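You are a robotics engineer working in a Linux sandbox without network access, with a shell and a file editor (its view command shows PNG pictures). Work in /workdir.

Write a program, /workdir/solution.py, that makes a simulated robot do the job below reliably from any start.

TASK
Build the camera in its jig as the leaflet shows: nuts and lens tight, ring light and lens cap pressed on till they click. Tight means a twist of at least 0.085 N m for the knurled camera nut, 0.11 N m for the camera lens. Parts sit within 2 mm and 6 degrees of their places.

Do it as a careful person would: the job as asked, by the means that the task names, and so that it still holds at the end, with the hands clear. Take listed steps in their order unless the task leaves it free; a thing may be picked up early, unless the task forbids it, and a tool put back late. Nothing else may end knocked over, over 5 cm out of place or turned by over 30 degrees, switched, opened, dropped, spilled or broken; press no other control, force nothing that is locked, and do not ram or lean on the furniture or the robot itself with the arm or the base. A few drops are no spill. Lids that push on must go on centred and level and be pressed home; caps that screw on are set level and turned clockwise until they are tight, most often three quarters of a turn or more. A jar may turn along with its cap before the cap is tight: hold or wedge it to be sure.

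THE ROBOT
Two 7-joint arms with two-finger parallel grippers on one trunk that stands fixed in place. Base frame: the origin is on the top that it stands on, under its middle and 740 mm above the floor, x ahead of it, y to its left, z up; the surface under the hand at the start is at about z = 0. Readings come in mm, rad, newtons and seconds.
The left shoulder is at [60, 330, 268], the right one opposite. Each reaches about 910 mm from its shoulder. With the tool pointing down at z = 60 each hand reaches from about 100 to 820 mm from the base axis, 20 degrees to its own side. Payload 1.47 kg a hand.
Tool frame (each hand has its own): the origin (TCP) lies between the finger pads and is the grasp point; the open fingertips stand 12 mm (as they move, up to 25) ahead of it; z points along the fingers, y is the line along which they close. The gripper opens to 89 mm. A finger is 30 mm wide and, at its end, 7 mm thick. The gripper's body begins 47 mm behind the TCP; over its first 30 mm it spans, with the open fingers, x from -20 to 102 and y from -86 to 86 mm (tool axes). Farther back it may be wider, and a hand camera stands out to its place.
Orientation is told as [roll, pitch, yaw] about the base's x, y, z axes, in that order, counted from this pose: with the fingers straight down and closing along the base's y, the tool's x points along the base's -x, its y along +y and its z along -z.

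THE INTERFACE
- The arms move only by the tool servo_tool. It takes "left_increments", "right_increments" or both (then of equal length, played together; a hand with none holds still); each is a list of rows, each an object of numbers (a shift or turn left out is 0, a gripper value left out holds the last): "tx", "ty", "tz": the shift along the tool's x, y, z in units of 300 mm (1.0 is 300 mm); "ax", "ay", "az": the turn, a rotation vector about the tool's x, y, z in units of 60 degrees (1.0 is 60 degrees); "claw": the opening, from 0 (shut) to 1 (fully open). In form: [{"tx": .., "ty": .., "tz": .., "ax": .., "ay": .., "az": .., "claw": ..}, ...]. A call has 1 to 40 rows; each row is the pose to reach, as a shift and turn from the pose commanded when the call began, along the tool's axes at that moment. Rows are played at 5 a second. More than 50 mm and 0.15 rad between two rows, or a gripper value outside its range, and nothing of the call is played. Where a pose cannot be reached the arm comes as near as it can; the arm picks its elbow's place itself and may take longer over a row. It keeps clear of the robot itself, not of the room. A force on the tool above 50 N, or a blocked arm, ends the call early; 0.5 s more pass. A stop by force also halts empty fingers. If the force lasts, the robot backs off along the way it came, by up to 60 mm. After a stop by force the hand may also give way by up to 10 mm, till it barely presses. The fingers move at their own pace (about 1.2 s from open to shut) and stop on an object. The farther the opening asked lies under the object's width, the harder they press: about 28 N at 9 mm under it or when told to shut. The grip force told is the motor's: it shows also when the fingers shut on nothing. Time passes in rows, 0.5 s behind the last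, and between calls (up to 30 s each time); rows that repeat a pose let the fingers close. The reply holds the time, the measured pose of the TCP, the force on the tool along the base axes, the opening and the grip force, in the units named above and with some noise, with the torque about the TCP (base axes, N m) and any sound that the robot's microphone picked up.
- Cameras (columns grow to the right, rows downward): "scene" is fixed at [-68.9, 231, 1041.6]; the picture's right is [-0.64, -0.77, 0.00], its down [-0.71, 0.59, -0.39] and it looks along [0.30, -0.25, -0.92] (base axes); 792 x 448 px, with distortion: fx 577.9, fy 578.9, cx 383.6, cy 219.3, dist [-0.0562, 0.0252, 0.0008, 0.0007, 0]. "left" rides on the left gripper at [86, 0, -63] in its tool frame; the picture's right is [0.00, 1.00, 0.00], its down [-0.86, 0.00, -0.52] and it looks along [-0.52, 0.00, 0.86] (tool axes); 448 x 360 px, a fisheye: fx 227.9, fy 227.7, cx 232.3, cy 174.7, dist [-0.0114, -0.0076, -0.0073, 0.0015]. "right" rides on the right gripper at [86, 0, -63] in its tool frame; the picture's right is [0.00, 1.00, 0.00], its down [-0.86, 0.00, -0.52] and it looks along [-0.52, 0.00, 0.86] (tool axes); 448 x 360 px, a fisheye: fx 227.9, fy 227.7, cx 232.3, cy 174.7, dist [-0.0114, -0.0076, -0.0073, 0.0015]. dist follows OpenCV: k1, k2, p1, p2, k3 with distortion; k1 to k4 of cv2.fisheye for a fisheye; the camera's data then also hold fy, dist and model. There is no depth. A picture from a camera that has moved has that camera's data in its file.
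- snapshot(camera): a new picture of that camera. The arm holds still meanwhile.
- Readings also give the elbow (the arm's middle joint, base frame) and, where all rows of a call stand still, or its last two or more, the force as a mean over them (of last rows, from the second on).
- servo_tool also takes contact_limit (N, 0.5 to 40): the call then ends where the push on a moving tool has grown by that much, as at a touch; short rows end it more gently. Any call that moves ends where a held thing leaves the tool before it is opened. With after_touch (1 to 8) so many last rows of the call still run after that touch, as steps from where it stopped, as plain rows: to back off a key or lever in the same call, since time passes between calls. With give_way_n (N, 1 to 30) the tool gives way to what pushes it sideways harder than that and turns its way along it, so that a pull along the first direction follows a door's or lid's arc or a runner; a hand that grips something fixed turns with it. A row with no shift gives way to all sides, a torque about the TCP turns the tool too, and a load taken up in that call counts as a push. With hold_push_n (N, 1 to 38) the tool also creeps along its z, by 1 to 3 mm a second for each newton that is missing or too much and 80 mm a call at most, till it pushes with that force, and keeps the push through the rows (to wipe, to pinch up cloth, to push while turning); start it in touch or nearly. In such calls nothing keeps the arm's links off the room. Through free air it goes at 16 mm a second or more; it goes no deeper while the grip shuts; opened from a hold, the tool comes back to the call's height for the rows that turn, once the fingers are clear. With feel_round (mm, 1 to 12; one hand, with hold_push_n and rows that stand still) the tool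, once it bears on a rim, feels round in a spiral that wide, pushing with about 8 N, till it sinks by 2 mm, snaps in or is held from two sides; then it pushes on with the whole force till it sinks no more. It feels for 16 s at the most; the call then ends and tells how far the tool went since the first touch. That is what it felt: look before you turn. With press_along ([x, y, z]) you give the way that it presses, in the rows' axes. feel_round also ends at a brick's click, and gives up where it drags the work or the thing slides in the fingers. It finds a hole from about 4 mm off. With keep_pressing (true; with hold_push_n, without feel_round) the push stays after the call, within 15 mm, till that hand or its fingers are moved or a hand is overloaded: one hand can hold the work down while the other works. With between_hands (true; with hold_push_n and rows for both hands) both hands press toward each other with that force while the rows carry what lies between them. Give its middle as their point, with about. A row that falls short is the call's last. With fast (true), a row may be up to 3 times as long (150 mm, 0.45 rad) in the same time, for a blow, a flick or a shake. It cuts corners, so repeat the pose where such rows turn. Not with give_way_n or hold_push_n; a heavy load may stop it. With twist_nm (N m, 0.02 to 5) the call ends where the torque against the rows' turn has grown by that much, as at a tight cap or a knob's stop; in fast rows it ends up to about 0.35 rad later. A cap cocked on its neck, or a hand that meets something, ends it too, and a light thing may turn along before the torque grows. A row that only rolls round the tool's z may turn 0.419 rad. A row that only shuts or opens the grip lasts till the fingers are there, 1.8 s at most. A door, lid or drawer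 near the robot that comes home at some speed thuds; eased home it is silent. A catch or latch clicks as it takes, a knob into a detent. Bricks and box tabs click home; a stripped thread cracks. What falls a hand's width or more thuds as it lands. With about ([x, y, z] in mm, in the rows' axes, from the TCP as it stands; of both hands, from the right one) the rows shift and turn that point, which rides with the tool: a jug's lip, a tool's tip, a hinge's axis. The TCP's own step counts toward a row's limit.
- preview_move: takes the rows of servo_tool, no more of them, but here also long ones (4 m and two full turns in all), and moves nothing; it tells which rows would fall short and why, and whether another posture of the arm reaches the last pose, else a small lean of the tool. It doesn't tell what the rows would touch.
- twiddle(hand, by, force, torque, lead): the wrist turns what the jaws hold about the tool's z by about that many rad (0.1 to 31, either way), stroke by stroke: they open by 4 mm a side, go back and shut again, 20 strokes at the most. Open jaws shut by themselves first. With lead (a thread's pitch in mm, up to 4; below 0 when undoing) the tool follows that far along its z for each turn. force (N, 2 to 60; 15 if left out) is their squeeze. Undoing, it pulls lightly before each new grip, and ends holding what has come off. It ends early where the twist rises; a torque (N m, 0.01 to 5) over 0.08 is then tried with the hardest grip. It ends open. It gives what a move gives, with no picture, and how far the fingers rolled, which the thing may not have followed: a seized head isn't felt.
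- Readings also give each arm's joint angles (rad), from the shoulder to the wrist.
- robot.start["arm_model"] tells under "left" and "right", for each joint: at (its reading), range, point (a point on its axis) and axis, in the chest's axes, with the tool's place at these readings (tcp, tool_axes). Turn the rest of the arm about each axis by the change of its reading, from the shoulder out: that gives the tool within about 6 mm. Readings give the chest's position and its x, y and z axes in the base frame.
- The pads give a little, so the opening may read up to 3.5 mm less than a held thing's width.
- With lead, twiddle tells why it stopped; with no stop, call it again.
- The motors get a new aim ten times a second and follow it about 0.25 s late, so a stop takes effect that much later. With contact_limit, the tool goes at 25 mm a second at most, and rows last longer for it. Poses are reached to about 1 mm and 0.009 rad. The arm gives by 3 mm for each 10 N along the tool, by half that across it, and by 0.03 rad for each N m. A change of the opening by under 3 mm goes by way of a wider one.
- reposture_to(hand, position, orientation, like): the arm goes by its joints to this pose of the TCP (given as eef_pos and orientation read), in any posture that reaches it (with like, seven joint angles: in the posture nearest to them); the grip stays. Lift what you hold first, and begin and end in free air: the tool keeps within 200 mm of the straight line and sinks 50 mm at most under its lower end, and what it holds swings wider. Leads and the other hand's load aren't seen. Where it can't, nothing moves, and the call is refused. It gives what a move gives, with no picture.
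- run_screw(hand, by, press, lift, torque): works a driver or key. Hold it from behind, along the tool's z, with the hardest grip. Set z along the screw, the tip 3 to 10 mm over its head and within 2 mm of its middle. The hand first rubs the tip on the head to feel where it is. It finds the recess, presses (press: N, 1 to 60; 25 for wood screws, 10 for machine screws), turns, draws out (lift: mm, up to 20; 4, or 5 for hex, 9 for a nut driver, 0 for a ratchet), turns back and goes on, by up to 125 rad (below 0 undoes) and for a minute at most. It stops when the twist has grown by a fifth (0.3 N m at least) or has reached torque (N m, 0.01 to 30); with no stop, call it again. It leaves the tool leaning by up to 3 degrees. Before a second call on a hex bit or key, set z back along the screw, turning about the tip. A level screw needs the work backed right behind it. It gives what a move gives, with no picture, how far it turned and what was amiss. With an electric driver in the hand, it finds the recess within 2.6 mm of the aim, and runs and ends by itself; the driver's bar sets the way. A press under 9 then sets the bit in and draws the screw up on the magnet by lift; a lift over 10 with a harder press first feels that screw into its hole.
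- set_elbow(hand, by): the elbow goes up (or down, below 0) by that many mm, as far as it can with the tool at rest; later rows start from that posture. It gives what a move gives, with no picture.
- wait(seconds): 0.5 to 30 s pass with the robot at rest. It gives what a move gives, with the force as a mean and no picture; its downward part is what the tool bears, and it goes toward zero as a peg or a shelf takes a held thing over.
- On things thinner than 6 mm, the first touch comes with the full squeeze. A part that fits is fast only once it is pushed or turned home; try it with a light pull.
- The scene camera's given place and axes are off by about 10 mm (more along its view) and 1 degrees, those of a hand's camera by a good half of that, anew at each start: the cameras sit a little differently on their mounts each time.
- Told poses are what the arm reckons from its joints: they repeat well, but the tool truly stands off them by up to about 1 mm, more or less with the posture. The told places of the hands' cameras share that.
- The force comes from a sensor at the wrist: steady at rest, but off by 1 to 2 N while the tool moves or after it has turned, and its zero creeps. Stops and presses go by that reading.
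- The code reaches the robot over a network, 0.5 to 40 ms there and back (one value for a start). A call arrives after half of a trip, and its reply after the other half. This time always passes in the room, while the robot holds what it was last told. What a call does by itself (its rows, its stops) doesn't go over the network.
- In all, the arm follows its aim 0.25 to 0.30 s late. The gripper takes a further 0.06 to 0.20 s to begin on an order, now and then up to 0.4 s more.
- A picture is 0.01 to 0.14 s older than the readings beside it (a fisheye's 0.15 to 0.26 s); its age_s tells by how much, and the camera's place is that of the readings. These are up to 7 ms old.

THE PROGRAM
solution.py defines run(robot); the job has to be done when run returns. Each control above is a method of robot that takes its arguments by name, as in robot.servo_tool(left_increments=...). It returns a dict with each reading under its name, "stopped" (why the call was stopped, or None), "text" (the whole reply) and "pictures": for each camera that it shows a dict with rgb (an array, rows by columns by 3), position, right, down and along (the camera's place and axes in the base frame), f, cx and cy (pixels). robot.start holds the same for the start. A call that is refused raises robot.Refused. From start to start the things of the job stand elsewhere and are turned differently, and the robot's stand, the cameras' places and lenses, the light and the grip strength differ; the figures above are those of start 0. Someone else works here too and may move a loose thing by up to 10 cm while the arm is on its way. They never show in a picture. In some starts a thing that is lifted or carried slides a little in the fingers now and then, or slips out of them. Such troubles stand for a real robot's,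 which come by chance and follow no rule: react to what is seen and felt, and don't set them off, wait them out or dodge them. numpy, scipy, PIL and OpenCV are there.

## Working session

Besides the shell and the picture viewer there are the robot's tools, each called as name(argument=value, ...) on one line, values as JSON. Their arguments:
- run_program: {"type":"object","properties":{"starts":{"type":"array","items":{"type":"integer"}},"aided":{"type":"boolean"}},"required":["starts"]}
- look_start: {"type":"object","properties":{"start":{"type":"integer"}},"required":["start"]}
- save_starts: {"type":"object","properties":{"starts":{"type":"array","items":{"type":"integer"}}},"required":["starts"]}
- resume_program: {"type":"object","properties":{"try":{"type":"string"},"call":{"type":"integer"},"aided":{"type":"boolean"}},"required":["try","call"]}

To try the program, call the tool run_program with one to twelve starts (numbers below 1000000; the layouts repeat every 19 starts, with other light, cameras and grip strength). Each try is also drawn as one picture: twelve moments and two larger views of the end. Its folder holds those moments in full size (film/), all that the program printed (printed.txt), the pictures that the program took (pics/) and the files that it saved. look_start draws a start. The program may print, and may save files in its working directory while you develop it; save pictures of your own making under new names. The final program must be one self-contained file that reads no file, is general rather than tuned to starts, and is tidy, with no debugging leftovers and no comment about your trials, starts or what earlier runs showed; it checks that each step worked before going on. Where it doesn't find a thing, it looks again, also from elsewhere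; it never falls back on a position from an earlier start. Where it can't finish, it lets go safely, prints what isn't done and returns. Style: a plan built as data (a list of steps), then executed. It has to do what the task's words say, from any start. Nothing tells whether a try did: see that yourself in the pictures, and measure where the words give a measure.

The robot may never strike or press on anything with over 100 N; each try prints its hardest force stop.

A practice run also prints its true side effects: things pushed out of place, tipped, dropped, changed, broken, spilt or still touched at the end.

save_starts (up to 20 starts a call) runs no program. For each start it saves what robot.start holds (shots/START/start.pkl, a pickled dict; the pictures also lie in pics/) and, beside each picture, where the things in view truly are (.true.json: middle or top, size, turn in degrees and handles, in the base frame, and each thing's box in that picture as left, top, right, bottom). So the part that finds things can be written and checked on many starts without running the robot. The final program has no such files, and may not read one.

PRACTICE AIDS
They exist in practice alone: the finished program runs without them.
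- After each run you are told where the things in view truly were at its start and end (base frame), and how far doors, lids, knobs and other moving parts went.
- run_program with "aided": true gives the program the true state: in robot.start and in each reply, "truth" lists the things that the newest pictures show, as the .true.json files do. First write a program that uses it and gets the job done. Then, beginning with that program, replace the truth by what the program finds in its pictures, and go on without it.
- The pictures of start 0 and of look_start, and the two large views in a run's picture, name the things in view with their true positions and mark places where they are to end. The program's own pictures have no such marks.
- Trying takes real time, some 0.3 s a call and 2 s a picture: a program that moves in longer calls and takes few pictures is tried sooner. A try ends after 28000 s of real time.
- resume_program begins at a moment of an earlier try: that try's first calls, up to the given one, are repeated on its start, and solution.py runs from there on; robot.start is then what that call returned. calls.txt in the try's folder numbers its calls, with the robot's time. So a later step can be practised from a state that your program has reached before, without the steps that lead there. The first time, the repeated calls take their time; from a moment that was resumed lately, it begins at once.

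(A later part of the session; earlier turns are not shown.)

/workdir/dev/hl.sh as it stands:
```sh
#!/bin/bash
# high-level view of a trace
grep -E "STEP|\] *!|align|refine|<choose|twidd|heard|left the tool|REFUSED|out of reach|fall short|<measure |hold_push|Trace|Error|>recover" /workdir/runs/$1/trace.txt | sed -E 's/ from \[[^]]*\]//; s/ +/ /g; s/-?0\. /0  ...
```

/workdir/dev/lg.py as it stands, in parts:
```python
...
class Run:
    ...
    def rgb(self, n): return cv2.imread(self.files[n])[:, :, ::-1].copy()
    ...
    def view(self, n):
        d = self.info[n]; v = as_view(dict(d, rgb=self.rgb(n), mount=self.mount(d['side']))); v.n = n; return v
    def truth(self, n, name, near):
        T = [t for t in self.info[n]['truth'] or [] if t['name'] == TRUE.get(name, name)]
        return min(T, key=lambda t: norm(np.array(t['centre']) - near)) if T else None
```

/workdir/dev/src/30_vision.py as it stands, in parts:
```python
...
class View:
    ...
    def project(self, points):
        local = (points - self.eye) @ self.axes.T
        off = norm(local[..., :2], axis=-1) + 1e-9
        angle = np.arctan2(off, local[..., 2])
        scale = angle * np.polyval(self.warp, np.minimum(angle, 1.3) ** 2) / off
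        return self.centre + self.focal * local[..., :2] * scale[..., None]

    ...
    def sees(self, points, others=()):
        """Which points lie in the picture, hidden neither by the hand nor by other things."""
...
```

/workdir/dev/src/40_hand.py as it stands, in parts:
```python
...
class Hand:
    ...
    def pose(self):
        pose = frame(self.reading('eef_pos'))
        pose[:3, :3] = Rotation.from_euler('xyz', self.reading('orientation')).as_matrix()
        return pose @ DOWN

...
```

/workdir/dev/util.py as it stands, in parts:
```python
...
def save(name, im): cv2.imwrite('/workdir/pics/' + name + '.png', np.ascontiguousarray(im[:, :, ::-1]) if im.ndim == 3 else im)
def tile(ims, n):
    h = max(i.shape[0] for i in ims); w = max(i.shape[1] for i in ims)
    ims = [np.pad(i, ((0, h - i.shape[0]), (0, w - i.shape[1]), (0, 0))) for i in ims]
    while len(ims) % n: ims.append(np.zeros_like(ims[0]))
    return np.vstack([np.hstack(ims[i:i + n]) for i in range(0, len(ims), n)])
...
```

run_program(starts=[0,1,2,3,5,6,8,10,12,13,14,16], aided=true)

```text
start 0: the program ran to its end; ended at 883 s after 535 calls; force stops 0; side effects: none; picture: runs/025_start0/film.png
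truly, at the start (base frame, mm): power board middle [417.0, 329.0, 21.0], turned -90.0 degrees; board spacer middle [263.0, 153.0, 8.0], turned -112.0 degrees; board spacer middle [443.0, 153.0, 8.0], turned 68.0 degrees; sensor board middle [417.0, 241.0, 18.0], turned -90.0 degrees; camera shell middle [200.0, 292.0, 17.0], turned 155.0 degrees; front plate middle [509.0, -200.0, 11.0], turned -110.0 degrees; infrared filter middle [251.0, 8.0, 6.0], turned -23.0 degrees; knurled camera nut middle [235.0, 52.0, 8.0], turned -19.0 degrees; knurled camera nut middle [148.0, 53.0, 8.0], turned -35.0 degrees; camera lens middle [124.0, -180.0, 25.0], turned -4.0 degrees; ring light middle [203.0, -65.0, 6.0], turned 6.0 degrees; lens cap middle [453.0, 65.0, 6.0], turned -8.0 degrees; camera board tray middle [355.0, 285.0, 8.0], turned -90.0 degrees; camera optics tray middle [365.0, -136.0, 8.0], turned -92.0 degrees; camera back middle [355.0, 80.0, 47.0], turned -90.0 degrees; camera jig middle [355.0, 80.0, 11.0], turned -90.0 degrees
truly, at the end (base frame, mm): sensor board middle [356.0, 79.0, 56.0], turned -90.0 degrees; camera shell middle [356.0, 80.0, 45.0], turned -90.0 degrees; front plate middle [509.0, -200.0, 11.0], turned -110.0 degrees; infrared filter middle [251.0, 8.0, 6.0], turned -23.0 degrees; knurled camera nut middle [235.0, 52.0, 8.0], turned -19.0 degrees; knurled camera nut middle [148.0, 53.0, 8.0], turned -35.0 degrees; camera lens middle [124.0, -180.0, 25.0], turned -4.0 degrees; ring light middle [203.0, -65.0, 6.0], turned 6.0 degrees; lens cap middle [453.0, 65.0, 6.0], turned -8.0 degrees; white lead middle [295.0, 637.0, 2.0]; red lead middle [370.0, 637.0, 2.0]; green lead middle [220.0, 637.0, 2.0]; white plug middle [315.0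, 519.0, 7.0], turned -180.0 degrees; white plug middle [275.0, 519.0, 7.0], turned 180.0 degrees; red plug middle [350.0, 519.0, 7.0], turned 180.0 degrees; green plug middle [240.0, 519.0, 7.0], turned -180.0 degrees
Trying again: no way was found to take the front plate.
Trying again: no way was found to take the front plate.
Trying again: no way was found to take the front plate.
Trying again: the front plate was not found.
Trying again: no way was found to take the front plate.
Stopped: no way was found to take the front plate. Not done: front plate, nut, nut, infrared filter, lens, ring light, lens cap.

start 1: the program ran to its end; ended at 1205 s after 534 calls; force stops 0; side effects: none; picture: runs/025_start1/film.png
truly, at the start (base frame, mm): power board middle [379.0, 278.0, 21.0], turned -92.0 degrees; board spacer middle [256.0, 372.0, 8.0], turned 113.0 degrees; board spacer middle [51.0, 226.0, 8.0], turned 96.0 degrees; sensor board middle [376.0, 190.0, 18.0], turned -92.0 degrees; camera shell middle [303.0, 237.0, 22.0], turned -92.0 degrees; front plate middle [299.0, 155.0, 15.0], turned 156.0 degrees; infrared filter middle [321.0, -316.0, 6.0], turned -52.0 degrees; knurled camera nut middle [407.0, -4.0, 8.0], turned 4.0 degrees; knurled camera nut middle [386.0, -74.0, 8.0], turned 99.0 degrees; camera lens middle [228.0, -117.0, 30.0], turned -7.0 degrees; ring light middle [372.0, -221.0, 11.0], turned -97.0 degrees; lens cap middle [314.0, -120.0, 11.0], turned -133.0 degrees; camera optics tray middle [305.0, -175.0, 8.0], turned -90.0 degrees; camera back middle [305.0, 30.0, 47.0], turned -90.0 degrees; camera board tray middle [315.0, 236.0, 8.0], turned -92.0 degrees; camera leaflet middle [578.0, 51.0, 133.0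], turned -89.0 degrees
truly, at the end (base frame, mm): sensor board middle [306.0, 30.0, 56.0], turned -89.0 degrees; camera shell middle [306.0, 30.0, 45.0], turned -90.0 degrees; front plate middle [306.0, 30.0, 68.0], turned 91.0 degrees; knurled camera nut middle [324.0, 11.0, 75.0], turned -29.0 degrees; knurled camera nut middle [286.0, 49.0, 75.0], turned 90.0 degrees; camera lens middle [306.0, 30.0, 93.0], turned 9.0 degrees; ring light middle [306.0, 30.0, 100.0], turned -127.0 degrees; lens cap middle [306.0, 30.0, 116.0], turned -71.0 degrees; red lead middle [320.0, 587.0, 2.0]; white lead middle [245.0, 587.0, 2.0]; yellow lead middle [245.0, -557.0, 2.0]; green lead middle [170.0, 587.0, 2.0]; blue lead middle [170.0, -557.0, 2.0]; red plug middle [300.0, 469.0, 7.0], turned -180.0 degrees; red plug middle [340.0, 469.0, 7.0], turned -180.0 degrees; white plug middle [265.0, 469.0, 7.0], turned -180.0 degrees
The camera is built.

start 2: the program ran to its end; ended at 1361 s after 647 calls; force stops 0; side effects: none; picture: runs/025_start2/film.png
truly, at the start (base frame, mm): power board middle [417.0, 329.0, 21.0], turned -90.0 degrees; board spacer middle [327.0, 212.0, 13.0], turned 73.0 degrees; board spacer middle [271.0, 72.0, 8.0], turned 104.0 degrees; sensor board middle [417.0, 241.0, 18.0], turned -90.0 degrees; camera shell middle [192.0, 316.0, 17.0], turned -68.0 degrees; front plate middle [378.0, -66.0, 18.0], turned -116.0 degrees; infrared filter middle [440.0, -280.0, 6.0], turned 19.0 degrees; knurled camera nut middle [197.0, -87.0, 8.0], turned -50.0 degrees; knurled camera nut middle [470.0, 158.0, 8.0], turned 142.0 degrees; camera lens middle [247.0, 5.0, 25.0], turned -115.0 degrees; ring light middle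 [196.0, 108.0, 6.0], turned 18.0 degrees; lens cap middle [69.0, -146.0, 6.0], turned 176.0 degrees; camera board tray middle [355.0, 285.0, 8.0], turned -90.0 degrees; camera optics tray middle [355.0, -125.0, 8.0], turned -90.0 degrees; camera back middle [355.0, 80.0, 47.0], turned -90.0 degrees; camera leaflet middle [634.0, 155.0, 133.0], turned -90.0 degrees
truly, at the end (base frame, mm): camera shell middle [355.0, 80.0, 45.0], turned 0.0 degrees; front plate middle [356.0, 80.0, 68.0], turned -91.0 degrees; knurled camera nut middle [336.0, 99.0, 75.0], turned -46.0 degrees; knurled camera nut middle [374.0, 61.0, 75.0], turned 118.0 degrees; camera lens middle [356.0, 80.0, 93.0], turned -102.0 degrees; ring light middle [356.0, 80.0, 100.0], turned 32.0 degrees; lens cap middle [356.0, 80.0, 117.0], turned -124.0 degrees; white lead middle [295.0, 637.0, 2.0]; red lead middle [370.0, 637.0, 2.0]; green lead middle [220.0, 637.0, 2.0]; white plug middle [315.0, 519.0, 7.0], turned -180.0 degrees; white plug middle [275.0, 519.0, 7.0], turned -180.0 degrees; red plug middle [350.0, 519.0, 7.0], turned -180.0 degrees; green plug middle [240.0, 519.0, 7.0], turned -180.0 degrees; yellow lead middle [295.0, -507.0, 2.0]; red plug middle [390.0, 519.0, 7.0], turned -180.0 degrees
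Trying again: the lens is not where it was seen.
The camera is built.

start 3: the program ran to its end; ended at 768 s after 397 calls; force stops 0; side effects: cam nut1 is still touched; picture: runs/025_start3/film.png
truly, at the start (base frame, mm): power board middle [317.0, 229.0, 21.0], turned -90.0 degrees; board spacer middle [368.0, 317.0, 8.0], turned 106.0 degrees; board spacer middle [379.0, -47.0, 8.0], turned -36.0 degrees; sensor board middle [317.0, 141.0, 18.0], turned -90.0 degrees; camera shell middle [243.0, 185.0, 22.0], turned -90.0 degrees; front plate middle [171.0, -319.0, 15.0], turned -176.0 degrees; infrared filter middle [218.0, -196.0, 11.0], turned -13.0 degrees; knurled camera nut middle [76.0, -32.0, 8.0], turned -13.0 degrees; knurled camera nut middle [42.0, -253.0, 8.0], turned 13.0 degrees; camera lens middle [121.0, -183.0, 25.0], turned 91.0 degrees; ring light middle [360.0, -398.0, 6.0], turned -38.0 degrees; lens cap middle [235.0, -394.0, 6.0], turned 125.0 degrees; camera leaflet middle [520.0, 31.0, 133.0], turned -90.0 degrees; camera board tray middle [255.0, 185.0, 8.0], turned -90.0 degrees; camera optics tray middle [255.0, -225.0, 8.0], turned -90.0 degrees; camera back middle [255.0, -20.0, 47.0], turned -90.0 degrees
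truly, at the end (base frame, mm): sensor board middle [254.0, -20.0, 56.0], turned -89.0 degrees; camera shell middle [255.0, -20.0, 45.0], turned -89.0 degrees; front plate middle [255.0, -20.0, 68.0], turned 90.0 degrees; infrared filter middle [218.0, -196.0, 11.0], turned -13.0 degrees; knurled camera nut middle [274.0, -39.0, 75.0], turned -20.0 degrees; knurled camera nut middle [42.0, -254.0, 13.0], turned 13.0 degrees; camera lens middle [121.0, -183.0, 25.0], turned 91.0 degrees; ring light middle [360.0, -398.0, 6.0], turned -38.0 degrees; lens cap middle [235.0, -394.0, 6.0], turned 125.0 degrees; camera optics tray middle [255.0, -225.0, 8.0], turned -90.0 degrees; yellow plug middle [175.0, -489.0, 7.0], turned 0.0 degrees; yellow plug middle [215.0, -489.0, 7.0], turned 0.0 degrees; camera back middle [255.0, -20.0, 47.0], turned -90.0 degrees; camera jig middle [255.0, -20.0, 11.0], turned -90.0 degrees; red lead middle [270.0, 537.0, 2.0]; valve block leaflet middle [518.0, 970.0, 353.0], turned -90.0 degrees
Trying again: the right arm fell short.
Stopped: there is no place to put the nut down. Not done: nut, infrared filter, lens, ring light, lens cap.

start 5: the program ran to its end; ended at 1212 s after 524 calls; force stops 0; side effects: none; picture: runs/025_start5/film.png
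truly, at the start (base frame, mm): power board middle [417.0, 229.0, 21.0], turned -90.0 degrees; board spacer middle [466.0, 3.0, 8.0], turned -10.0 degrees; board spacer middle [205.0, 126.0, 8.0], turned -52.0 degrees; sensor board middle [417.0, 141.0, 18.0], turned -90.0 degrees; camera shell middle [343.0, 185.0, 22.0], turned -90.0 degrees; front plate middle [494.0, -323.0, 11.0], turned 64.0 degrees; infrared filter middle [249.0, -121.0, 6.0], turned 151.0 degrees; knurled camera nut middle [353.0, -123.0, 8.0], turned -115.0 degrees; knurled camera nut middle [324.0, -383.0, 8.0], turned 129.0 degrees; camera lens middle [151.0, -231.0, 25.0], turned -50.0 degrees; ring light middle [213.0, -16.0, 6.0], turned -98.0 degrees; lens cap middle [377.0, -276.0, 11.0], turned -105.0 degrees; camera board tray middle [355.0, 185.0, 8.0], turned -90.0 degrees; camera optics tray middle [355.0, -225.0, 8.0], turned -90.0 degrees; camera back middle [355.0, -20.0, 47.0], turned -90.0 degrees; camera leaflet middle [615.0, 28.0, 133.0], turned -89.0 degrees
truly, at the end (base frame, mm): camera shell middle [355.0, -19.0, 45.0], turned -90.0 degrees; front plate middle [356.0, -19.0, 68.0], turned 90.0 degrees; infrared filter middle [356.0, -20.0, 77.0], turned -164.0 degrees; knurled camera nut middle [374.0, -39.0, 75.0], turned -122.0 degrees; knurled camera nut middle [336.0, -1.0, 75.0], turned 164.0 degrees; camera lens middle [356.0, -19.0, 93.0], turned -48.0 degrees; ring light middle [356.0, -19.0, 100.0], turned -112.0 degrees; lens cap middle [356.0, -19.0, 117.0], turned -75.0 degrees; yellow lead middle [295.0, -607.0, 2.0]; blue lead middle [220.0, -607.0, 2.0]; white lead middle [295.0, 537.0, 2.0]; red lead middle [370.0, 537.0, 2.0]; green lead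 middle [220.0, 537.0, 2.0]; yellow plug middle [315.0, -489.0, 7.0], turned 0.0 degrees; yellow plug middle [275.0, -489.0, 7.0], turned 0.0 degrees; blue plug middle [240.0, -489.0, 7.0], turned 0.0 degrees
The camera is built.

start 6: the program ran to its end; ended at 1342 s after 601 calls; force stops 0; side effects: none; picture: runs/025_start6/film.png
truly, at the start (base frame, mm): power board middle [367.0, 279.0, 21.0], turned -90.0 degrees; board spacer middle [244.0, 304.0, 13.0], turned -109.0 degrees; board spacer middle [212.0, 212.0, 13.0], turned -112.0 degrees; sensor board middle [367.0, 191.0, 18.0], turned -90.0 degrees; camera shell middle [299.0, 187.0, 22.0], turned -178.0 degrees; front plate middle [181.0, 30.0, 7.0], turned 29.0 degrees; infrared filter middle [444.0, -254.0, 6.0], turned -105.0 degrees; knurled camera nut middle [141.0, 133.0, 8.0], turned -70.0 degrees; knurled camera nut middle [328.0, -317.0, 8.0], turned 163.0 degrees; camera lens middle [313.0, -208.0, 30.0], turned 57.0 degrees; ring light middle [60.0, -207.0, 6.0], turned 3.0 degrees; lens cap middle [165.0, 76.0, 6.0], turned 163.0 degrees; camera leaflet middle [565.0, 0.0, 133.0], turned -89.0 degrees; camera back middle [305.0, 30.0, 47.0], turned -90.0 degrees; camera board tray middle [305.0, 235.0, 8.0], turned -90.0 degrees; camera jig middle [305.0, 30.0, 11.0], turned -90.0 degrees
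truly, at the end (base frame, mm): camera shell middle [305.0, 29.0, 45.0], turned -180.0 degrees; front plate middle [306.0, 30.0, 68.0], turned 90.0 degrees; knurled camera nut middle [324.0, 11.0, 75.0], turned -66.0 degrees; knurled camera nut middle [286.0, 49.0, 75.0], turned 139.0 degrees; ring light middle [306.0, 30.0, 100.0], turned 33.0 degrees; lens cap middle [306.0, 30.0, 116.0], turned -167.0 degrees; red lead middle [320.0, 587.0, 2.0]; white lead middle [245.0, 587.0, 2.0]; yellow lead middle [245.0, -557.0, 2.0]; green lead middle [170.0, 587.0, 2.0]; blue lead middle [170.0, -557.0, 2.0]; red plug middle [300.0, 469.0, 7.0], turned -180.0 degrees; red plug middle [340.0, 469.0, 7.0], turned -180.0 degrees; white plug middle [265.0, 469.0, 7.0], turned -180.0 degrees; white plug middle [225.0, 469.0, 7.0], turned -180.0 degrees; yellow plug middle [265.0, -439.0, 7.0], turned 0.0 degrees
Trying again: the right arm fell short.
The camera is built.

start 8: the program ran to its end; ended at 1302 s after 568 calls; force stops 0; side effects: none; picture: runs/025_start8/film.png
truly, at the start (base frame, mm): power board middle [367.0, 279.0, 21.0], turned -90.0 degrees; board spacer middle [273.0, 121.0, 8.0], turned -109.0 degrees; board spacer middle [471.0, 357.0, 8.0], turned 69.0 degrees; sensor board middle [367.0, 191.0, 18.0], turned -90.0 degrees; camera shell middle [388.0, 368.0, 17.0], turned 64.0 degrees; front plate middle [192.0, -53.0, 11.0], turned 176.0 degrees; infrared filter middle [133.0, 44.0, 6.0], turned 46.0 degrees; knurled camera nut middle [382.0, -104.0, 13.0], turned -78.0 degrees; knurled camera nut middle [105.0, -130.0, 8.0], turned -116.0 degrees; camera lens middle [38.0, -186.0, 25.0], turned -148.0 degrees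; ring light middle [228.0, -295.0, 6.0], turned -61.0 degrees; lens cap middle [238.0, -159.0, 11.0], turned 68.0 degrees; camera leaflet middle [565.0, 4.0, 133.0], turned -90.0 degrees; camera back middle [305.0, 30.0, 47.0], turned -90.0 degrees; camera jig middle [305.0, 30.0, 11.0], turned -90.0 degrees; red plug middle [340.0, 469.0, 7.0], turned -180.0 degrees
truly, at the end (base frame, mm): camera shell middle [306.0, 30.0, 45.0], turned 91.0 degrees; front plate middle [306.0, 30.0, 68.0], turned 90.0 degrees; infrared filter middle [306.0, 29.0, 77.0], turned 78.0 degrees; knurled camera nut middle [324.0, 11.0, 75.0], turned -130.0 degrees; knurled camera nut middle [286.0, 49.0, 75.0], turned -157.0 degrees; camera lens middle [306.0, 30.0, 93.0], turned -117.0 degrees; ring light middle [306.0, 30.0, 100.0], turned -91.0 degrees; lens cap middle [306.0, 30.0, 116.0], turned 68.0 degrees; red lead middle [320.0, 587.0, 2.0]; white lead middle [245.0, 587.0, 2.0]; yellow lead middle [245.0, -557.0, 2.0]; green lead middle [170.0, 587.0, 2.0]; blue lead middle [170.0, -557.0, 2.0]; red plug middle [300.0, 469.0, 7.0], turned -180.0 degrees; red plug middle [340.0, 469.0, 7.0], turned -180.0 degrees; white plug middle [265.0, 469.0, 7.0], turned -180.0 degrees
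The camera is built.

start 10: the program ran to its end; ended at 595 s after 350 calls; force stops 0; side effects: none; picture: runs/025_start10/film.png
truly, at the start (base frame, mm): power board middle [371.0, 196.0, 21.0], turned -91.0 degrees; board spacer middle [325.0, 30.0, 8.0], turned -125.0 degrees; board spacer middle [320.0, 104.0, 13.0], turned 17.0 degrees; sensor board middle [369.0, 108.0, 18.0], turned -91.0 degrees; camera shell middle [261.0, 198.0, 22.0], turned -80.0 degrees; front plate middle [236.0, -271.0, 12.0], turned -85.0 degrees; infrared filter middle [412.0, -168.0, 6.0], turned -41.0 degrees; knurled camera nut middle [182.0, -306.0, 8.0], turned -5.0 degrees; knurled camera nut middle [130.0, -16.0, 8.0], turned -169.0 degrees; camera lens middle [186.0, -148.0, 25.0], turned -77.0 degrees; ring light middle [107.0, -87.0, 6.0], turned 92.0 degrees; lens cap middle [328.0, -418.0, 6.0], turned 65.0 degrees; camera leaflet middle [562.0, 22.0, 133.0], turned -87.0 degrees; camera board tray middle [308.0, 153.0, 8.0], turned -91.0 degrees; camera back middle [305.0, -70.0, 47.0], turned -90.0 degrees; camera optics tray middle [305.0, -275.0, 8.0], turned -90.0 degrees
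truly, at the end (base frame, mm): power board middle [304.0, -70.0, 41.0], turned -90.0 degrees; board spacer middle [286.0, -51.0, 45.0], turned -57.0 degrees; sensor board middle [305.0, -70.0, 56.0], turned -90.0 degrees; camera shell middle [490.0, -283.0, 17.0], turned -167.0 degrees; front plate middle [236.0, -271.0, 12.0], turned -85.0 degrees; infrared filter middle [412.0, -168.0, 6.0], turned -41.0 degrees; knurled camera nut middle [182.0, -306.0, 8.0], turned -5.0 degrees; knurled camera nut middle [130.0, -16.0, 8.0], turned -169.0 degrees; camera lens middle [186.0, -148.0, 25.0], turned -77.0 degrees; ring light middle [107.0, -87.0, 6.0], turned 92.0 degrees; lens cap middle [328.0, -418.0, 6.0], turned 65.0 degrees; yellow lead middle [245.0, -657.0, 2.0]; yellow plug middle [265.0, -539.0, 7.0], turned 0.0 degrees; yellow plug middle [225.0, -539.0, 7.0], turned 0.0 degrees; blue lead middle [170.0, -657.0, 2.0]; blue plug middle [190.0, -539.0, 7.0], turned 0.0 degrees
Trying again: the left arm was stopped: stopped in row 4 (left hand): the held thing left the tool; the commanded pose is now the measured one.
Trying again: the left arm was stopped: stopped in row 16 (left hand): the held thing left the tool; the commanded pose is now the measured one.
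Trying again: the shell slid in the fingers.
Stopped: the right arm was stopped: stopped in row 19 (right hand): the held thing left the tool; the commanded pose is now the measured one. Not done: shell, front plate, nut, nut, infrared filter, lens, ring light, lens cap.

start 12: the program ran to its end; ended at 1331 s after 672 calls; force stops 0; side effects: none; picture: runs/025_start12/film.png
truly, at the start (base frame, mm): power board middle [425.0, 251.0, 21.0], turned -88.0 degrees; board spacer middle [272.0, 63.0, 8.0], turned -83.0 degrees; board spacer middle [191.0, 157.0, 8.0], turned 58.0 degrees; sensor board middle [428.0, 163.0, 18.0], turned -88.0 degrees; camera shell middle [352.0, 204.0, 22.0], turned -88.0 degrees; front plate middle [318.0, -148.0, 14.0], turned -178.0 degrees; infrared filter middle [404.0, -230.0, 11.0], turned 162.0 degrees; knurled camera nut middle [208.0, -303.0, 8.0], turned -62.0 degrees; knurled camera nut middle [207.0, -179.0, 8.0], turned 46.0 degrees; camera lens middle [546.0, -284.0, 25.0], turned 143.0 degrees; ring light middle [456.0, -382.0, 6.0], turned -89.0 degrees; lens cap middle [246.0, -13.0, 6.0], turned 179.0 degrees; camera board tray middle [364.0, 204.0, 8.0], turned -88.0 degrees; camera optics tray middle [355.0, -225.0, 8.0], turned -90.0 degrees; camera back middle [355.0, -20.0, 47.0], turned -90.0 degrees; camera leaflet middle [617.0, -5.0, 133.0], turned -87.0 degrees
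truly, at the end (base frame, mm): sensor board middle [355.0, -20.0, 56.0], turned -89.0 degrees; camera shell middle [355.0, -20.0, 45.0], turned -90.0 degrees; front plate middle [355.0, -20.0, 68.0], turned -90.0 degrees; infrared filter middle [400.0, -151.0, 15.0], turned 146.0 degrees; knurled camera nut middle [336.0, -1.0, 75.0], turned -25.0 degrees; knurled camera nut middle [374.0, -39.0, 75.0], turned 25.0 degrees; camera lens middle [546.0, -284.0, 25.0], turned 143.0 degrees; ring light middle [456.0, -382.0, 6.0], turned -89.0 degrees; lens cap middle [246.0, -13.0, 6.0], turned 179.0 degrees; yellow lead middle [295.0, -607.0, 2.0]; blue lead middle [220.0, -607.0, 2.0]; white lead middle [295.0, 537.0, 2.0]; red lead middle [370.0, 537.0, 2.0]; green lead middle [220.0, 537.0, 2.0]; yellow plug middle [315.0, -489.0, 7.0], turned 0.0 degrees; yellow plug middle [275.0, -489.0, 7.0], turned 0.0 degrees
Trying again: the left arm was stopped: stopped in row 8 (left hand): the held thing left the tool; the commanded pose is now the measured one.
Trying again: the right arm was stopped: stopped in row 19 (right hand): the held thing left the tool; the commanded pose is now the measured one.
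Trying again: no way was found to take the infrared filter.
Trying again: no way was found to take the infrared filter.
Trying again: no way was found to take the infrared filter.
Trying again: no way was found to take the infrared filter.
Stopped: no way was found to take the infrared filter. Not done: infrared filter, lens, ring light, lens cap.

start 13: the program ran to its end; ended at 1498 s after 560 calls; force stops 0; side effects: none; picture: runs/025_start13/film.png
truly, at the start (base frame, mm): power board middle [402.0, 224.0, 21.0], turned -87.0 degrees; board spacer middle [395.0, 70.0, 6.0], turned -176.0 degrees; board spacer middle [438.0, 1.0, 8.0], turned -172.0 degrees; sensor board middle [407.0, 137.0, 18.0], turned -87.0 degrees; camera shell middle [276.0, 319.0, 17.0], turned 62.0 degrees; front plate middle [364.0, -345.0, 7.0], turned -179.0 degrees; infrared filter middle [311.0, -243.0, 11.0], turned -143.0 degrees; knurled camera nut middle [497.0, -291.0, 8.0], turned 140.0 degrees; knurled camera nut middle [448.0, -266.0, 13.0], turned 24.0 degrees; camera lens middle [166.0, -208.0, 25.0], turned -101.0 degrees; ring light middle [243.0, -60.0, 6.0], turned 5.0 degrees; lens cap middle [244.0, -365.0, 6.0], turned 13.0 degrees; camera board tray middle [342.0, 177.0, 8.0], turned -87.0 degrees; camera back middle [355.0, -20.0, 47.0], turned -90.0 degrees; camera optics tray middle [356.0, -222.0, 8.0], turned -90.0 degrees; camera jig middle [355.0, -20.0, 11.0], turned -90.0 degrees
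truly, at the end (base frame, mm): sensor board middle [355.0, -20.0, 56.0], turned -89.0 degrees; camera shell middle [356.0, -20.0, 45.0], turned 90.0 degrees; front plate middle [356.0, -20.0, 68.0], turned -90.0 degrees; infrared filter middle [356.0, -20.0, 77.0], turned 7.0 degrees; knurled camera nut middle [336.0, -1.0, 75.0], turned -149.0 degrees; knurled camera nut middle [374.0, -39.0, 75.0], turned 35.0 degrees; camera lens middle [356.0, -20.0, 93.0], turned -130.0 degrees; ring light middle [356.0, -20.0, 100.0], turned -9.0 degrees; lens cap middle [356.0, -19.0, 117.0], turned 73.0 degrees; yellow lead middle [295.0, -607.0, 2.0]; blue lead middle [220.0, -607.0, 2.0]; white lead middle [295.0, 537.0, 2.0]; red lead middle [370.0, 537.0, 2.0]; green lead middle [220.0, 537.0, 2.0]; yellow plug middle [315.0, -489.0, 7.0], turned 0.0 degrees; yellow plug middle [275.0, -489.0, 7.0], turned 0.0 degrees
The camera is built.

start 14: the program ran to its end; ended at 1221 s after 557 calls; force stops 1, the hardest at 52 N; side effects: none; picture: runs/025_start14/film.png
truly, at the start (base frame, mm): power board middle [417.0, 129.0, 21.0], turned -90.0 degrees; board spacer middle [459.0, 206.0, 8.0], turned 166.0 degrees; board spacer middle [383.0, 223.0, 8.0], turned -125.0 degrees; sensor board middle [417.0, 41.0, 18.0], turned -90.0 degrees; camera shell middle [343.0, 85.0, 22.0], turned -90.0 degrees; front plate middle [409.0, -466.0, 7.0], turned -46.0 degrees; infrared filter middle [256.0, -181.0, 6.0], turned 19.0 degrees; knurled camera nut middle [401.0, -253.0, 13.0], turned -155.0 degrees; knurled camera nut middle [460.0, -100.0, 8.0], turned 108.0 degrees; camera lens middle [396.0, -330.0, 30.0], turned 35.0 degrees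; ring light middle [252.0, -484.0, 6.0], turned 19.0 degrees; lens cap middle [332.0, -433.0, 6.0], turned 104.0 degrees; camera back middle [355.0, -120.0, 47.0], turned -90.0 degrees; camera optics tray middle [355.0, -325.0, 8.0], turned -90.0 degrees; camera leaflet middle [605.0, -152.0, 133.0], turned -94.0 degrees; camera jig middle [355.0, -120.0, 11.0], turned -90.0 degrees
truly, at the end (base frame, mm): power board middle [356.0, -120.0, 41.0], turned -90.0 degrees; board spacer middle [374.0, -139.0, 45.0], turned 101.0 degrees; board spacer middle [336.0, -101.0, 45.0], turned -127.0 degrees; sensor board middle [356.0, -120.0, 56.0], turned -90.0 degrees; camera shell middle [356.0, -120.0, 45.0], turned -90.0 degrees; front plate middle [355.0, -120.0, 68.0], turned -90.0 degrees; infrared filter middle [356.0, -120.0, 77.0], turned -26.0 degrees; knurled camera nut middle [336.0, -101.0, 75.0], turned -59.0 degrees; knurled camera nut middle [374.0, -139.0, 75.0], turned 54.0 degrees; camera lens middle [355.0, -120.0, 93.0], turned 9.0 degrees; ring light middle [355.0, -120.0, 100.0], turned 94.0 degrees; lens cap middle [355.0, -120.0, 116.0], turned -136.0 degrees; yellow plug middle [315.0, -589.0, 7.0], turned 0.0 degrees; yellow plug middle [275.0, -589.0, 7.0], turned 0.0 degrees; yellow lead middle [295.0, -707.0, 2.0]; blue plug middle [240.0, -589.0, 7.0], turned 0.0 degrees
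Trying again: the spacer slid in the fingers.
Trying again: the shell slid in the fingers.
The camera is built.

start 16: the program ran to its end; ended at 1605 s after 752 calls; force stops 0; side effects: none; picture: runs/025_start16/film.png
truly, at the start (base frame, mm): power board middle [367.0, 279.0, 21.0], turned -90.0 degrees; board spacer middle [246.0, 316.0, 13.0], turned 81.0 degrees; board spacer middle [290.0, 158.0, 13.0], turned 157.0 degrees; sensor board middle [367.0, 191.0, 18.0], turned -90.0 degrees; camera shell middle [117.0, 213.0, 17.0], turned 18.0 degrees; front plate middle [162.0, 7.0, 7.0], turned -7.0 degrees; infrared filter middle [410.0, -333.0, 6.0], turned 144.0 degrees; knurled camera nut middle [284.0, -158.0, 13.0], turned -150.0 degrees; knurled camera nut middle [220.0, -218.0, 13.0], turned 163.0 degrees; camera lens middle [133.0, -234.0, 25.0], turned -129.0 degrees; ring light middle [133.0, 108.0, 6.0], turned 29.0 degrees; lens cap middle [483.0, -201.0, 6.0], turned 166.0 degrees; camera leaflet middle [555.0, 55.0, 133.0], turned -89.0 degrees; camera board tray middle [305.0, 235.0, 8.0], turned -90.0 degrees; camera optics tray middle [294.0, -172.0, 8.0], turned -92.0 degrees; camera back middle [305.0, 30.0, 47.0], turned -90.0 degrees
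truly, at the end (base frame, mm): camera shell middle [306.0, 29.0, 45.0], turned 90.0 degrees; front plate middle [306.0, 29.0, 68.0], turned 90.0 degrees; knurled camera nut middle [324.0, 11.0, 75.0], turned 130.0 degrees; knurled camera nut middle [286.0, 49.0, 75.0], turned 169.0 degrees; camera lens middle [306.0, 29.0, 93.0], turned -166.0 degrees; ring light middle [306.0, 29.0, 100.0], turned 14.0 degrees; lens cap middle [306.0, 29.0, 117.0], turned 13.0 degrees; red lead middle [320.0, 587.0, 2.0]; white lead middle [245.0, 587.0, 2.0]; yellow lead middle [245.0, -557.0, 2.0]; green lead middle [170.0, 587.0, 2.0]; blue lead middle [170.0, -557.0, 2.0]; red plug middle [300.0, 469.0, 7.0], turned 180.0 degrees; red plug middle [340.0, 469.0, 7.0], turned -180.0 degrees; white plug middle [265.0, 469.0, 7.0], turned -180.0 degrees; white plug middle [225.0, 469.0, 7.0], turned 180.0 degrees
Trying again: the left arm was stopped: stopped in row 17 (left hand): the held thing left the tool; the commanded pose is now the measured one.
Trying again: the right arm was stopped: stopped in row 9 (right hand): the held thing left the tool; the commanded pose is now the measured one.
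Trying again: the right arm fell short.
Trying again: the lens cap slid in the fingers.
The camera is built.
```

```bash
cd /workdir/runs; for d in 025_*; do echo $d $(tail -1 $d/trace.txt); done
```

```text
025_start0 [535 883s] real 1328 cpu 231
025_start1 [534 1205s] real 1887 cpu 75
025_start10 [350 595s] real 925 cpu 132
025_start12 [672 1331s] real 2195 cpu 164
025_start13 [560 1498s] real 2705 cpu 78
025_start14 [557 1221s] real 2081 cpu 74
025_start16 [752 1605s] real 2923 cpu 140
025_start2 [647 1361s] real 2540 cpu 97
025_start3 [397 767s] real 1169 cpu 83
025_start5 [524 1212s] real 1945 cpu 71
025_start6 [601 1342s] real 2500 cpu 108
025_start8 [568 1302s] real 2367 cpu 80
```

```bash
cd /workdir/dev
cat > sq.sh <<'EOF'
#!/bin/bash
# sq.sh RUN FROM TO [width]: squeezed trace between two call numbers
awk -v a=$2 -v b=$3 '{n=substr($1,2)+0; if (n>=a && n<=b) print}' /workdir/runs/$1/trace.txt | grep -vE ">(close_views|check_load|measure_build|let_go|withdraw|spot|choose|fetch|measure|insert)|<(close_views|measure_build|insert|fetch|spot)|every row is in" | sed -E 's/ +/ /g; s/the force on the tool changed.*/FORCE/; s/-?0\. /0 /g; s/; the commanded pose.*//' | cut -c1-${4:-170}
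EOF
chmod +x sq.sh; grep -n "50 N\|above 50\|stopped" ../runs/025_start14/trace.txt | grep -v "changed by" | grep -v twidd | cut -c1-400; ./hl.sh 025_start14 | grep -B3 "check_load"
```

```text
18:[25 30s]   .repos l 0 {'position': [308.7439873082658, 643.3307638509934, 340.0], 'orientation': [0.0, 0.0, -2.241592653589793]} [403.1 578.2 343.9] [-0.1  -0.01 -2.62] F [-26.9 -22.2  22.2] gap 88.9 0.1 stops so far: 1, the hardest at 52 N | stopped (left hand): the force on the tool passed its limit at 52 N (the readings are from after the stop); the commanded pose is now the measured one
438:[277 431s]  .servo r 10 {'hold_push_n': 10, 'feel_round': 3} [ 356.3 -121.1   64.2] [-0.02  0.02 -1.58] F [-0.2 -0.1  1.7] gap 58.1 28.0 the right tool went since the first touch: [0.5, -2.6, -23.9] | stops so far: 1, the hardest at 52 N | stopped in row 10 (right hand): it sank and bears again, or is held from two sides; the commanded pose is now the measured one
488:[305 479s]  .servo r 10 {'hold_push_n': 10, 'feel_round': 3} [ 353.9 -124.1   96.1] [-0.02  0.    2.62] F [-1.1  1.5  0.3] gap 25.9 27.8 the right tool went since the first touch: [-2.4, -3.2, -2.3] | stops so far: 1, the hardest at 52 N | stopped in row 10 (right hand): it sank and bears again, or is held from two sides; the commanded pose is now the measured one
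[144 238s] refine (v142 v144) spacer to [381.55 223.13 -0.15 0 0 0 ] match 0.92
[144 238s] <measure True 
[156 254s] align (v156) to [334.81 -99.93 87.87 0.17 -0.58 -59.98] d [-0.34 0.49 1.02] match 0.78
[156 254s] !check_load the spacer slid in the fingers
--
[230 361s] refine (v228 v230) shell to [343.35 85.26 4.12 0 0 0.04] match 0.96
[230 361s] <measure True 
[241 377s] align (v241) to [ 354.68 -118.95 85.53 2.23 0.16 0.1 ] d [-0.12 0.29 -1.69] match 0.46
[241 377s] !check_load the shell slid in the fingers
```

```bash
cd /workdir/runs; grep -h "out of reach" 025_*/trace.txt | sed -E 's/ +/ /g' | cut -c1-330; echo; grep -H "left the tool" 025_*/trace.txt | grep servo | sed -E 's/ +/ /g; s/trace.txt//' | cut -c1-140; echo; grep -H "feel_round" 025_*/trace.txt | sed -E 's/ +/ /g; s/trace.txt//; s/\{[^}]*\}//' | cut -c5-260
```

```text
[615 1379s] .servo r 7 [120.1 60.4 60.6] [-0. -0. -1.83] F [-0.5 0.1 0. ] gap 88.8 0.0 right hand out of reach, approached as far as the arm can: row 3 (row 3: joint 1 at its end (1 is at the shoulder); short by 25.0 mm and 0.0 rad)
[373 767s] .servo r 5 [ 41.9 -241.3 37.5] [ 0. -0.5 -1.57] F [ 0.2 0. -0.2] gap 13.6 27.9 right hand out of reach, approached as far as the arm can: row 3 (row 3: the arm would meet the robot's body; short by 6.0 mm and 0.0 rad)
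[460 1121s] .servo r 6 {'contact_limit': 8} [ 60.4 -204.4 49.4] [ 0. -0.35 -2.36] F [-0.3 0. 0.1] gap 61.5 0.1 right hand out of reach, approached as far as the arm can: row 2 (row 2: the arm would meet the robot's body; short by 7.0 mm and 0.0 rad)

025_start10/:[93 175s] .servo l 19 [370.8 195.7 96.2] [0. 0.01 3.12] F [-0.4 0. 0.4] gap 6.5 1.5 stopped in row 4 (left hand): the held thin
025_start10/:[273 464s] .servo l 16 [304.6 -20. 138.5] [ 0. -0.01 1.57] F [ 0.2 -0.1 -0.1] gap 0.0 13.7 heard: thud | stopped in row 16 (lef
025_start10/:[344 583s] .servo r 22 [ 503. -335.7 117.5] [-0. -0.01 3.14] F [-1. -0.3 -2.5] gap 0.0 11.9 stopped in row 19 (right hand): the
025_start12/:[208 345s] .servo l 17 [352.7 185.3 138.8] [ 0. 0. -3.12] F [-0.6 -0.5 -0.7] gap 0.0 13.9 stopped in row 8 (left hand): the hel
025_start12/:[456 1008s] .servo r 24 [400.4 -95. 138.8] [-0.01 0. -1.25] F [-0.2 -1.4 0.6] gap 0.0 22.5 heard: thud | stopped in row 19 (rig
025_start16/:[210 341s] .servo l 33 [262.7 316.7 107.1] [-0.01 -0.2 2.99] F [-0.3 -0.1 0.1] gap 0.0 15.2 stopped in row 17 (left hand): the 
025_start16/:[325 528s] .servo r 20 [167. 9.2 135.7] [ 0.01 0. -2.04] F [-0.1 0. -0.1] gap 0.0 21.7 stopped in row 9 (right hand): the held 

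start0/:[136 229s] .servo l 10  [374.5 60.7 68.6] [0. 0. 1.84] F [-0.3 0.2 0.7] gap 12.0 28.5 the left tool went since the first touch: [-1.5, 0.2, -40.2] | stopped in row 10 (left hand): it sank and bears again, or is held from two sides; the commanded po
start1/:[183 304s] .servo l 10  [286.3 47.9 68. ] [-0.01 0.01 1.83] F [-0.5 0.3 0.7] gap 12.1 27.7 the left tool went since the first touch: [-0.2, 0.8, -40.5] | stopped in row 10 (left hand): it sank and bears again, or is held from two sides; the command
start13/:[267 442s] .servo r 10  [353.7 -21.2 92.8] [-0. 0. -1.05] F [0.4 1. 0.8] gap 26.0 20.8 the right tool went since the first touch: [-1.7, -0.2, -5.1] | stopped in row 10 (right hand): it sank and bears again, or is held from two sides; the commande
start14/:[277 431s] .servo r 10  [ 356.3 -121.1 64.2] [-0.02 0.02 -1.58] F [-0.2 -0.1 1.7] gap 58.1 28.0 the right tool went since the first touch: [0.5, -2.6, -23.9] | stops so far: 1, the hardest at 52 N | stopped in row 10 (right hand): it sank and bear
start14/:[305 479s] .servo r 10  [ 353.9 -124.1 96.1] [-0.02 0. 2.62] F [-1.1 1.5 0.3] gap 25.9 27.8 the right tool went since the first touch: [-2.4, -3.2, -2.3] | stops so far: 1, the hardest at 52 N | stopped in row 10 (right hand): it sank and bears ag
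start16/:[159 269s] .servo l 10  [283.1 50.8 68.4] [-0.01 0.03 1.82] F [ 0.8 -0.1 -0.6] gap 12.0 28.1 the left tool went since the first touch: [-2.8, 2.1, 0.8] | stopped in row 10 (left hand): it sank and bears again, or is held from two sides; the comman
start16/:[540 1178s] .servo r 10  [308.2 27.7 101.2] [ 0. 0.01 -0.77] F [-2. 1.3 0. ] gap 19.2 27.8 the right tool went since the first touch: [3.1, -2.2, -2.5] | stopped in row 10 (right hand): it sank and bears again, or is held from two sides; the comma
start2/:[305 480s] .servo l 10  [375.2 60.4 100. ] [ 0.01 -0.01 2.32] F [-3.9 1.5 8.5] gap 13.7 28.0 the left tool went since the first touch: [1.5, 0.4, -6.4]
start3/:[223 369s] .servo l 10  [254.4 -19. 64.1] [-0.01 0.03 1.58] F [-0.2 0.5 0.8] gap 57.9 26.6 the left tool went since the first touch: [-0.7, 2.1, -24.3] | stopped in row 10 (left hand): it sank and bears again, or is held from two sides; the command
start5/:[333 683s] .servo r 10  [335.5 -1.6 100.5] [-0.01 0.01 -2.35] F [-4.1 4.4 5.9] gap 13.5 22.9 the right tool went since the first touch: [-0.1, -0.8, -6.1]
start6/:[199 325s] .servo l 10  [303.3 31.4 73.2] [ 0.02 0.01 -3.13] F [ 0.3 -1.3 0. ] gap 48.0 27.7 the left tool went since the first touch: [-2.6, 1.7, 0.8] | stopped in row 10 (left hand): it sank and bears again, or is held from two sides; the command
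start6/:[259 406s] .servo l 10  [305.7 29.2 94.4] [ 0. -0. 2.63] F [ 0. -0.3 0.1] gap 26.1 27.7 the left tool went since the first touch: [-0.2, 0.2, -15.1] | stopped in row 10 (left hand): it sank and bears again, or is held from two sides; the commanded 
start6/:[288 459s] .servo l 10  [325.1 11. 100.3] [ 0. -0.01 2.33] F [-1.9 3.2 8.1] gap 13.5 28.2 the left tool went since the first touch: [-0.6, 0.5, -6.4]
start6/:[350 716s] .servo r 10  [284.4 49.1 102.1] [ 0. -0. -2.09] F [ 0.6 -3.1 9.5] gap 13.5 27.6 the right tool went since the first touch: [-1.2, -0.1, -0.1]
start8/:[242 414s] .servo r 10  [305.9 29.3 94.2] [ 0.01 -0. 2.62] F [-1.7 1.1 6.7] gap 25.9 28.1 the right tool went since the first touch: [-0.6, -1.3, -3.9]
```

```bash
cd /workdir/dev; ./sq.sh 025_start14 22 27 200; ./sq.sh 025_start0 292 300 220 | grep -v "tray" | head -20; grep -h "front plate@" ../runs/025_start0/trace.txt | grep mid | cut -c1-140;  grep -h "leaflet@" ../runs/025_start0/trace.txt | head -2 | cut -c1-100; python3 - <<'EOF'
exec(open('/workdir/dev/lg.py').read())
R = Run('025_start14'); A = Run('025_start0'); B = Run('025_start12')
def best(R, p, lo=0):
    ns = [n for n in R.info if n > lo and R.view(n).sees(np.array([p], float))[0]]
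    n = min(ns, key=lambda n: norm(R.view(n).eye - p)); v = R.view(n); u, w = v.project(np.array(p, float)).astype(int)
    return up(np.pad(R.rgb(n), ((60, 60), (60, 60), (0, 0)))[w:w + 120, u:u + 120], 3)
sc = cv2.imread('/workdir/runs/025_start14/pics/000_scene.png')[:, :, ::-1]
save('a', np.vstack([tile([R.rgb(23), R.rgb(21), cv2.resize(sc, (636, 360))[:, :448]], 3)[:, :1344], np.pad(tile([best(A, (509, -200, 11)), best(B, (400, -151, 15), 460)], 2), ((0, 0), (0, 624), (0, 0)))]))
print([t for t in B.info[max(B.info)]['truth'] if 'filter' in t['name']], A.truth(40, 'front plate', 0))
EOF
```

```text
[22 29s] .servo l 8 [429.7 567.6 318.7] [-0.04 -0.01 -2.62] F [ 8.5 -15.9 -0.8] gap 88.9 0.1 
[24 30s] .servo l 2 [426.9 566.6 331.9] [-0.04 -0.04 -2.63] F [ 7. -17.5 -10.3] gap 88.9 0.0 
[25 30s] .repos l 0 {'position': [308.7439873082658, 643.3307638509934, 340.0], 'orientation': [0.0, 0.0, -2.241592653589793]} [403.1 578.2 343.9] [-0.1 -0.01 -2.62] F [-26.9 -22.2 22.2] gap 88.9 0.1 
[26 32s] .servo r 3 [ 308.9 -643.5 339.8] [0 0 2.24] F [ 7.9 4.5 -0.2] gap 88.9 0.1 stops so far: 1, the hardest at 52 N
[27 33s] .servo r 5 [ 233.9 -549.5 319.8] [0 0 2.24] F [ 8.1 4.7 -0.3] gap 88.9 0.1 stops so far: 1, the hardest at 52 N
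[293 474s] .servo l 7 [396.7 46.6 319.9] [ 0 -0.01 2.44] F [-0.1 -0.5 -0.7] gap 88.9 0.1 
[295 476s] .servo l 7 [480.8 200.1 319.7] [ 0.01 0 2.84] F [-0.1 0.1 -0.3] gap 88.9 0.1 
[297 478s] .servo l 8 [495.9 395.4 319.7] [ 0 0 -2.99] F [-0.1 -0.1 -0.4] gap 88.9 0.1 
[299 481s] .servo l 8 [424.3 578.3 319.8] [ 0 0 -2.54] F [-0.1 -0.4 -0.7] gap 88.9 0.2 
[79 124s]       front plate@[419.43 -86.92  -3.52  -0.     0.     0.  ] mid [419.43 -86.92   2.88]
[280 434s]      front plate@[419.23 -87.77  -2.34  -0.     0.    -0.  ] mid [419.23 -87.77   4.06]
[322 505s]      front plate@[415.09 231.38   2.19 -32.03  -9.24  91.15] mid [412.26 232.83   7.74]
[490 782s]      front plate@[434.81 -87.13  -4.14  19.91  10.17  25.83] mid [436.37 -88.98   1.78]
[532 853s]      front plate@[418.9  -87.98  -1.8    0.    -0.     0.  ] mid [418.9  -87.98   4.6 ]
[79 124s]       leaflet@[513.64 116.19   6.23  -2.37 -59.96  -3.17] mid [513.64 116.19   6.23]
[280 434s]      leaflet@[513.66 115.46   6.36  -2.36 -59.96  -3.18] mid [513.66 115.46   6.36]
[{'name': 'infrared filter', 'centre': [400.0, -151.0, 15.0], 'size': [20.0, 20.0, 12.0], 'yaw': 146.0, 'tilt': 90, 'foot_top_z': [2.0, 28.0]}] {'name': 'front plate', 'centre': [509.0, -200.0, 11.0], 'size': [58.0, 58.0, 13.0], 'yaw': -110.0, 'tilt': 8, 'foot_top_z': [0.0, 23.0]}
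```

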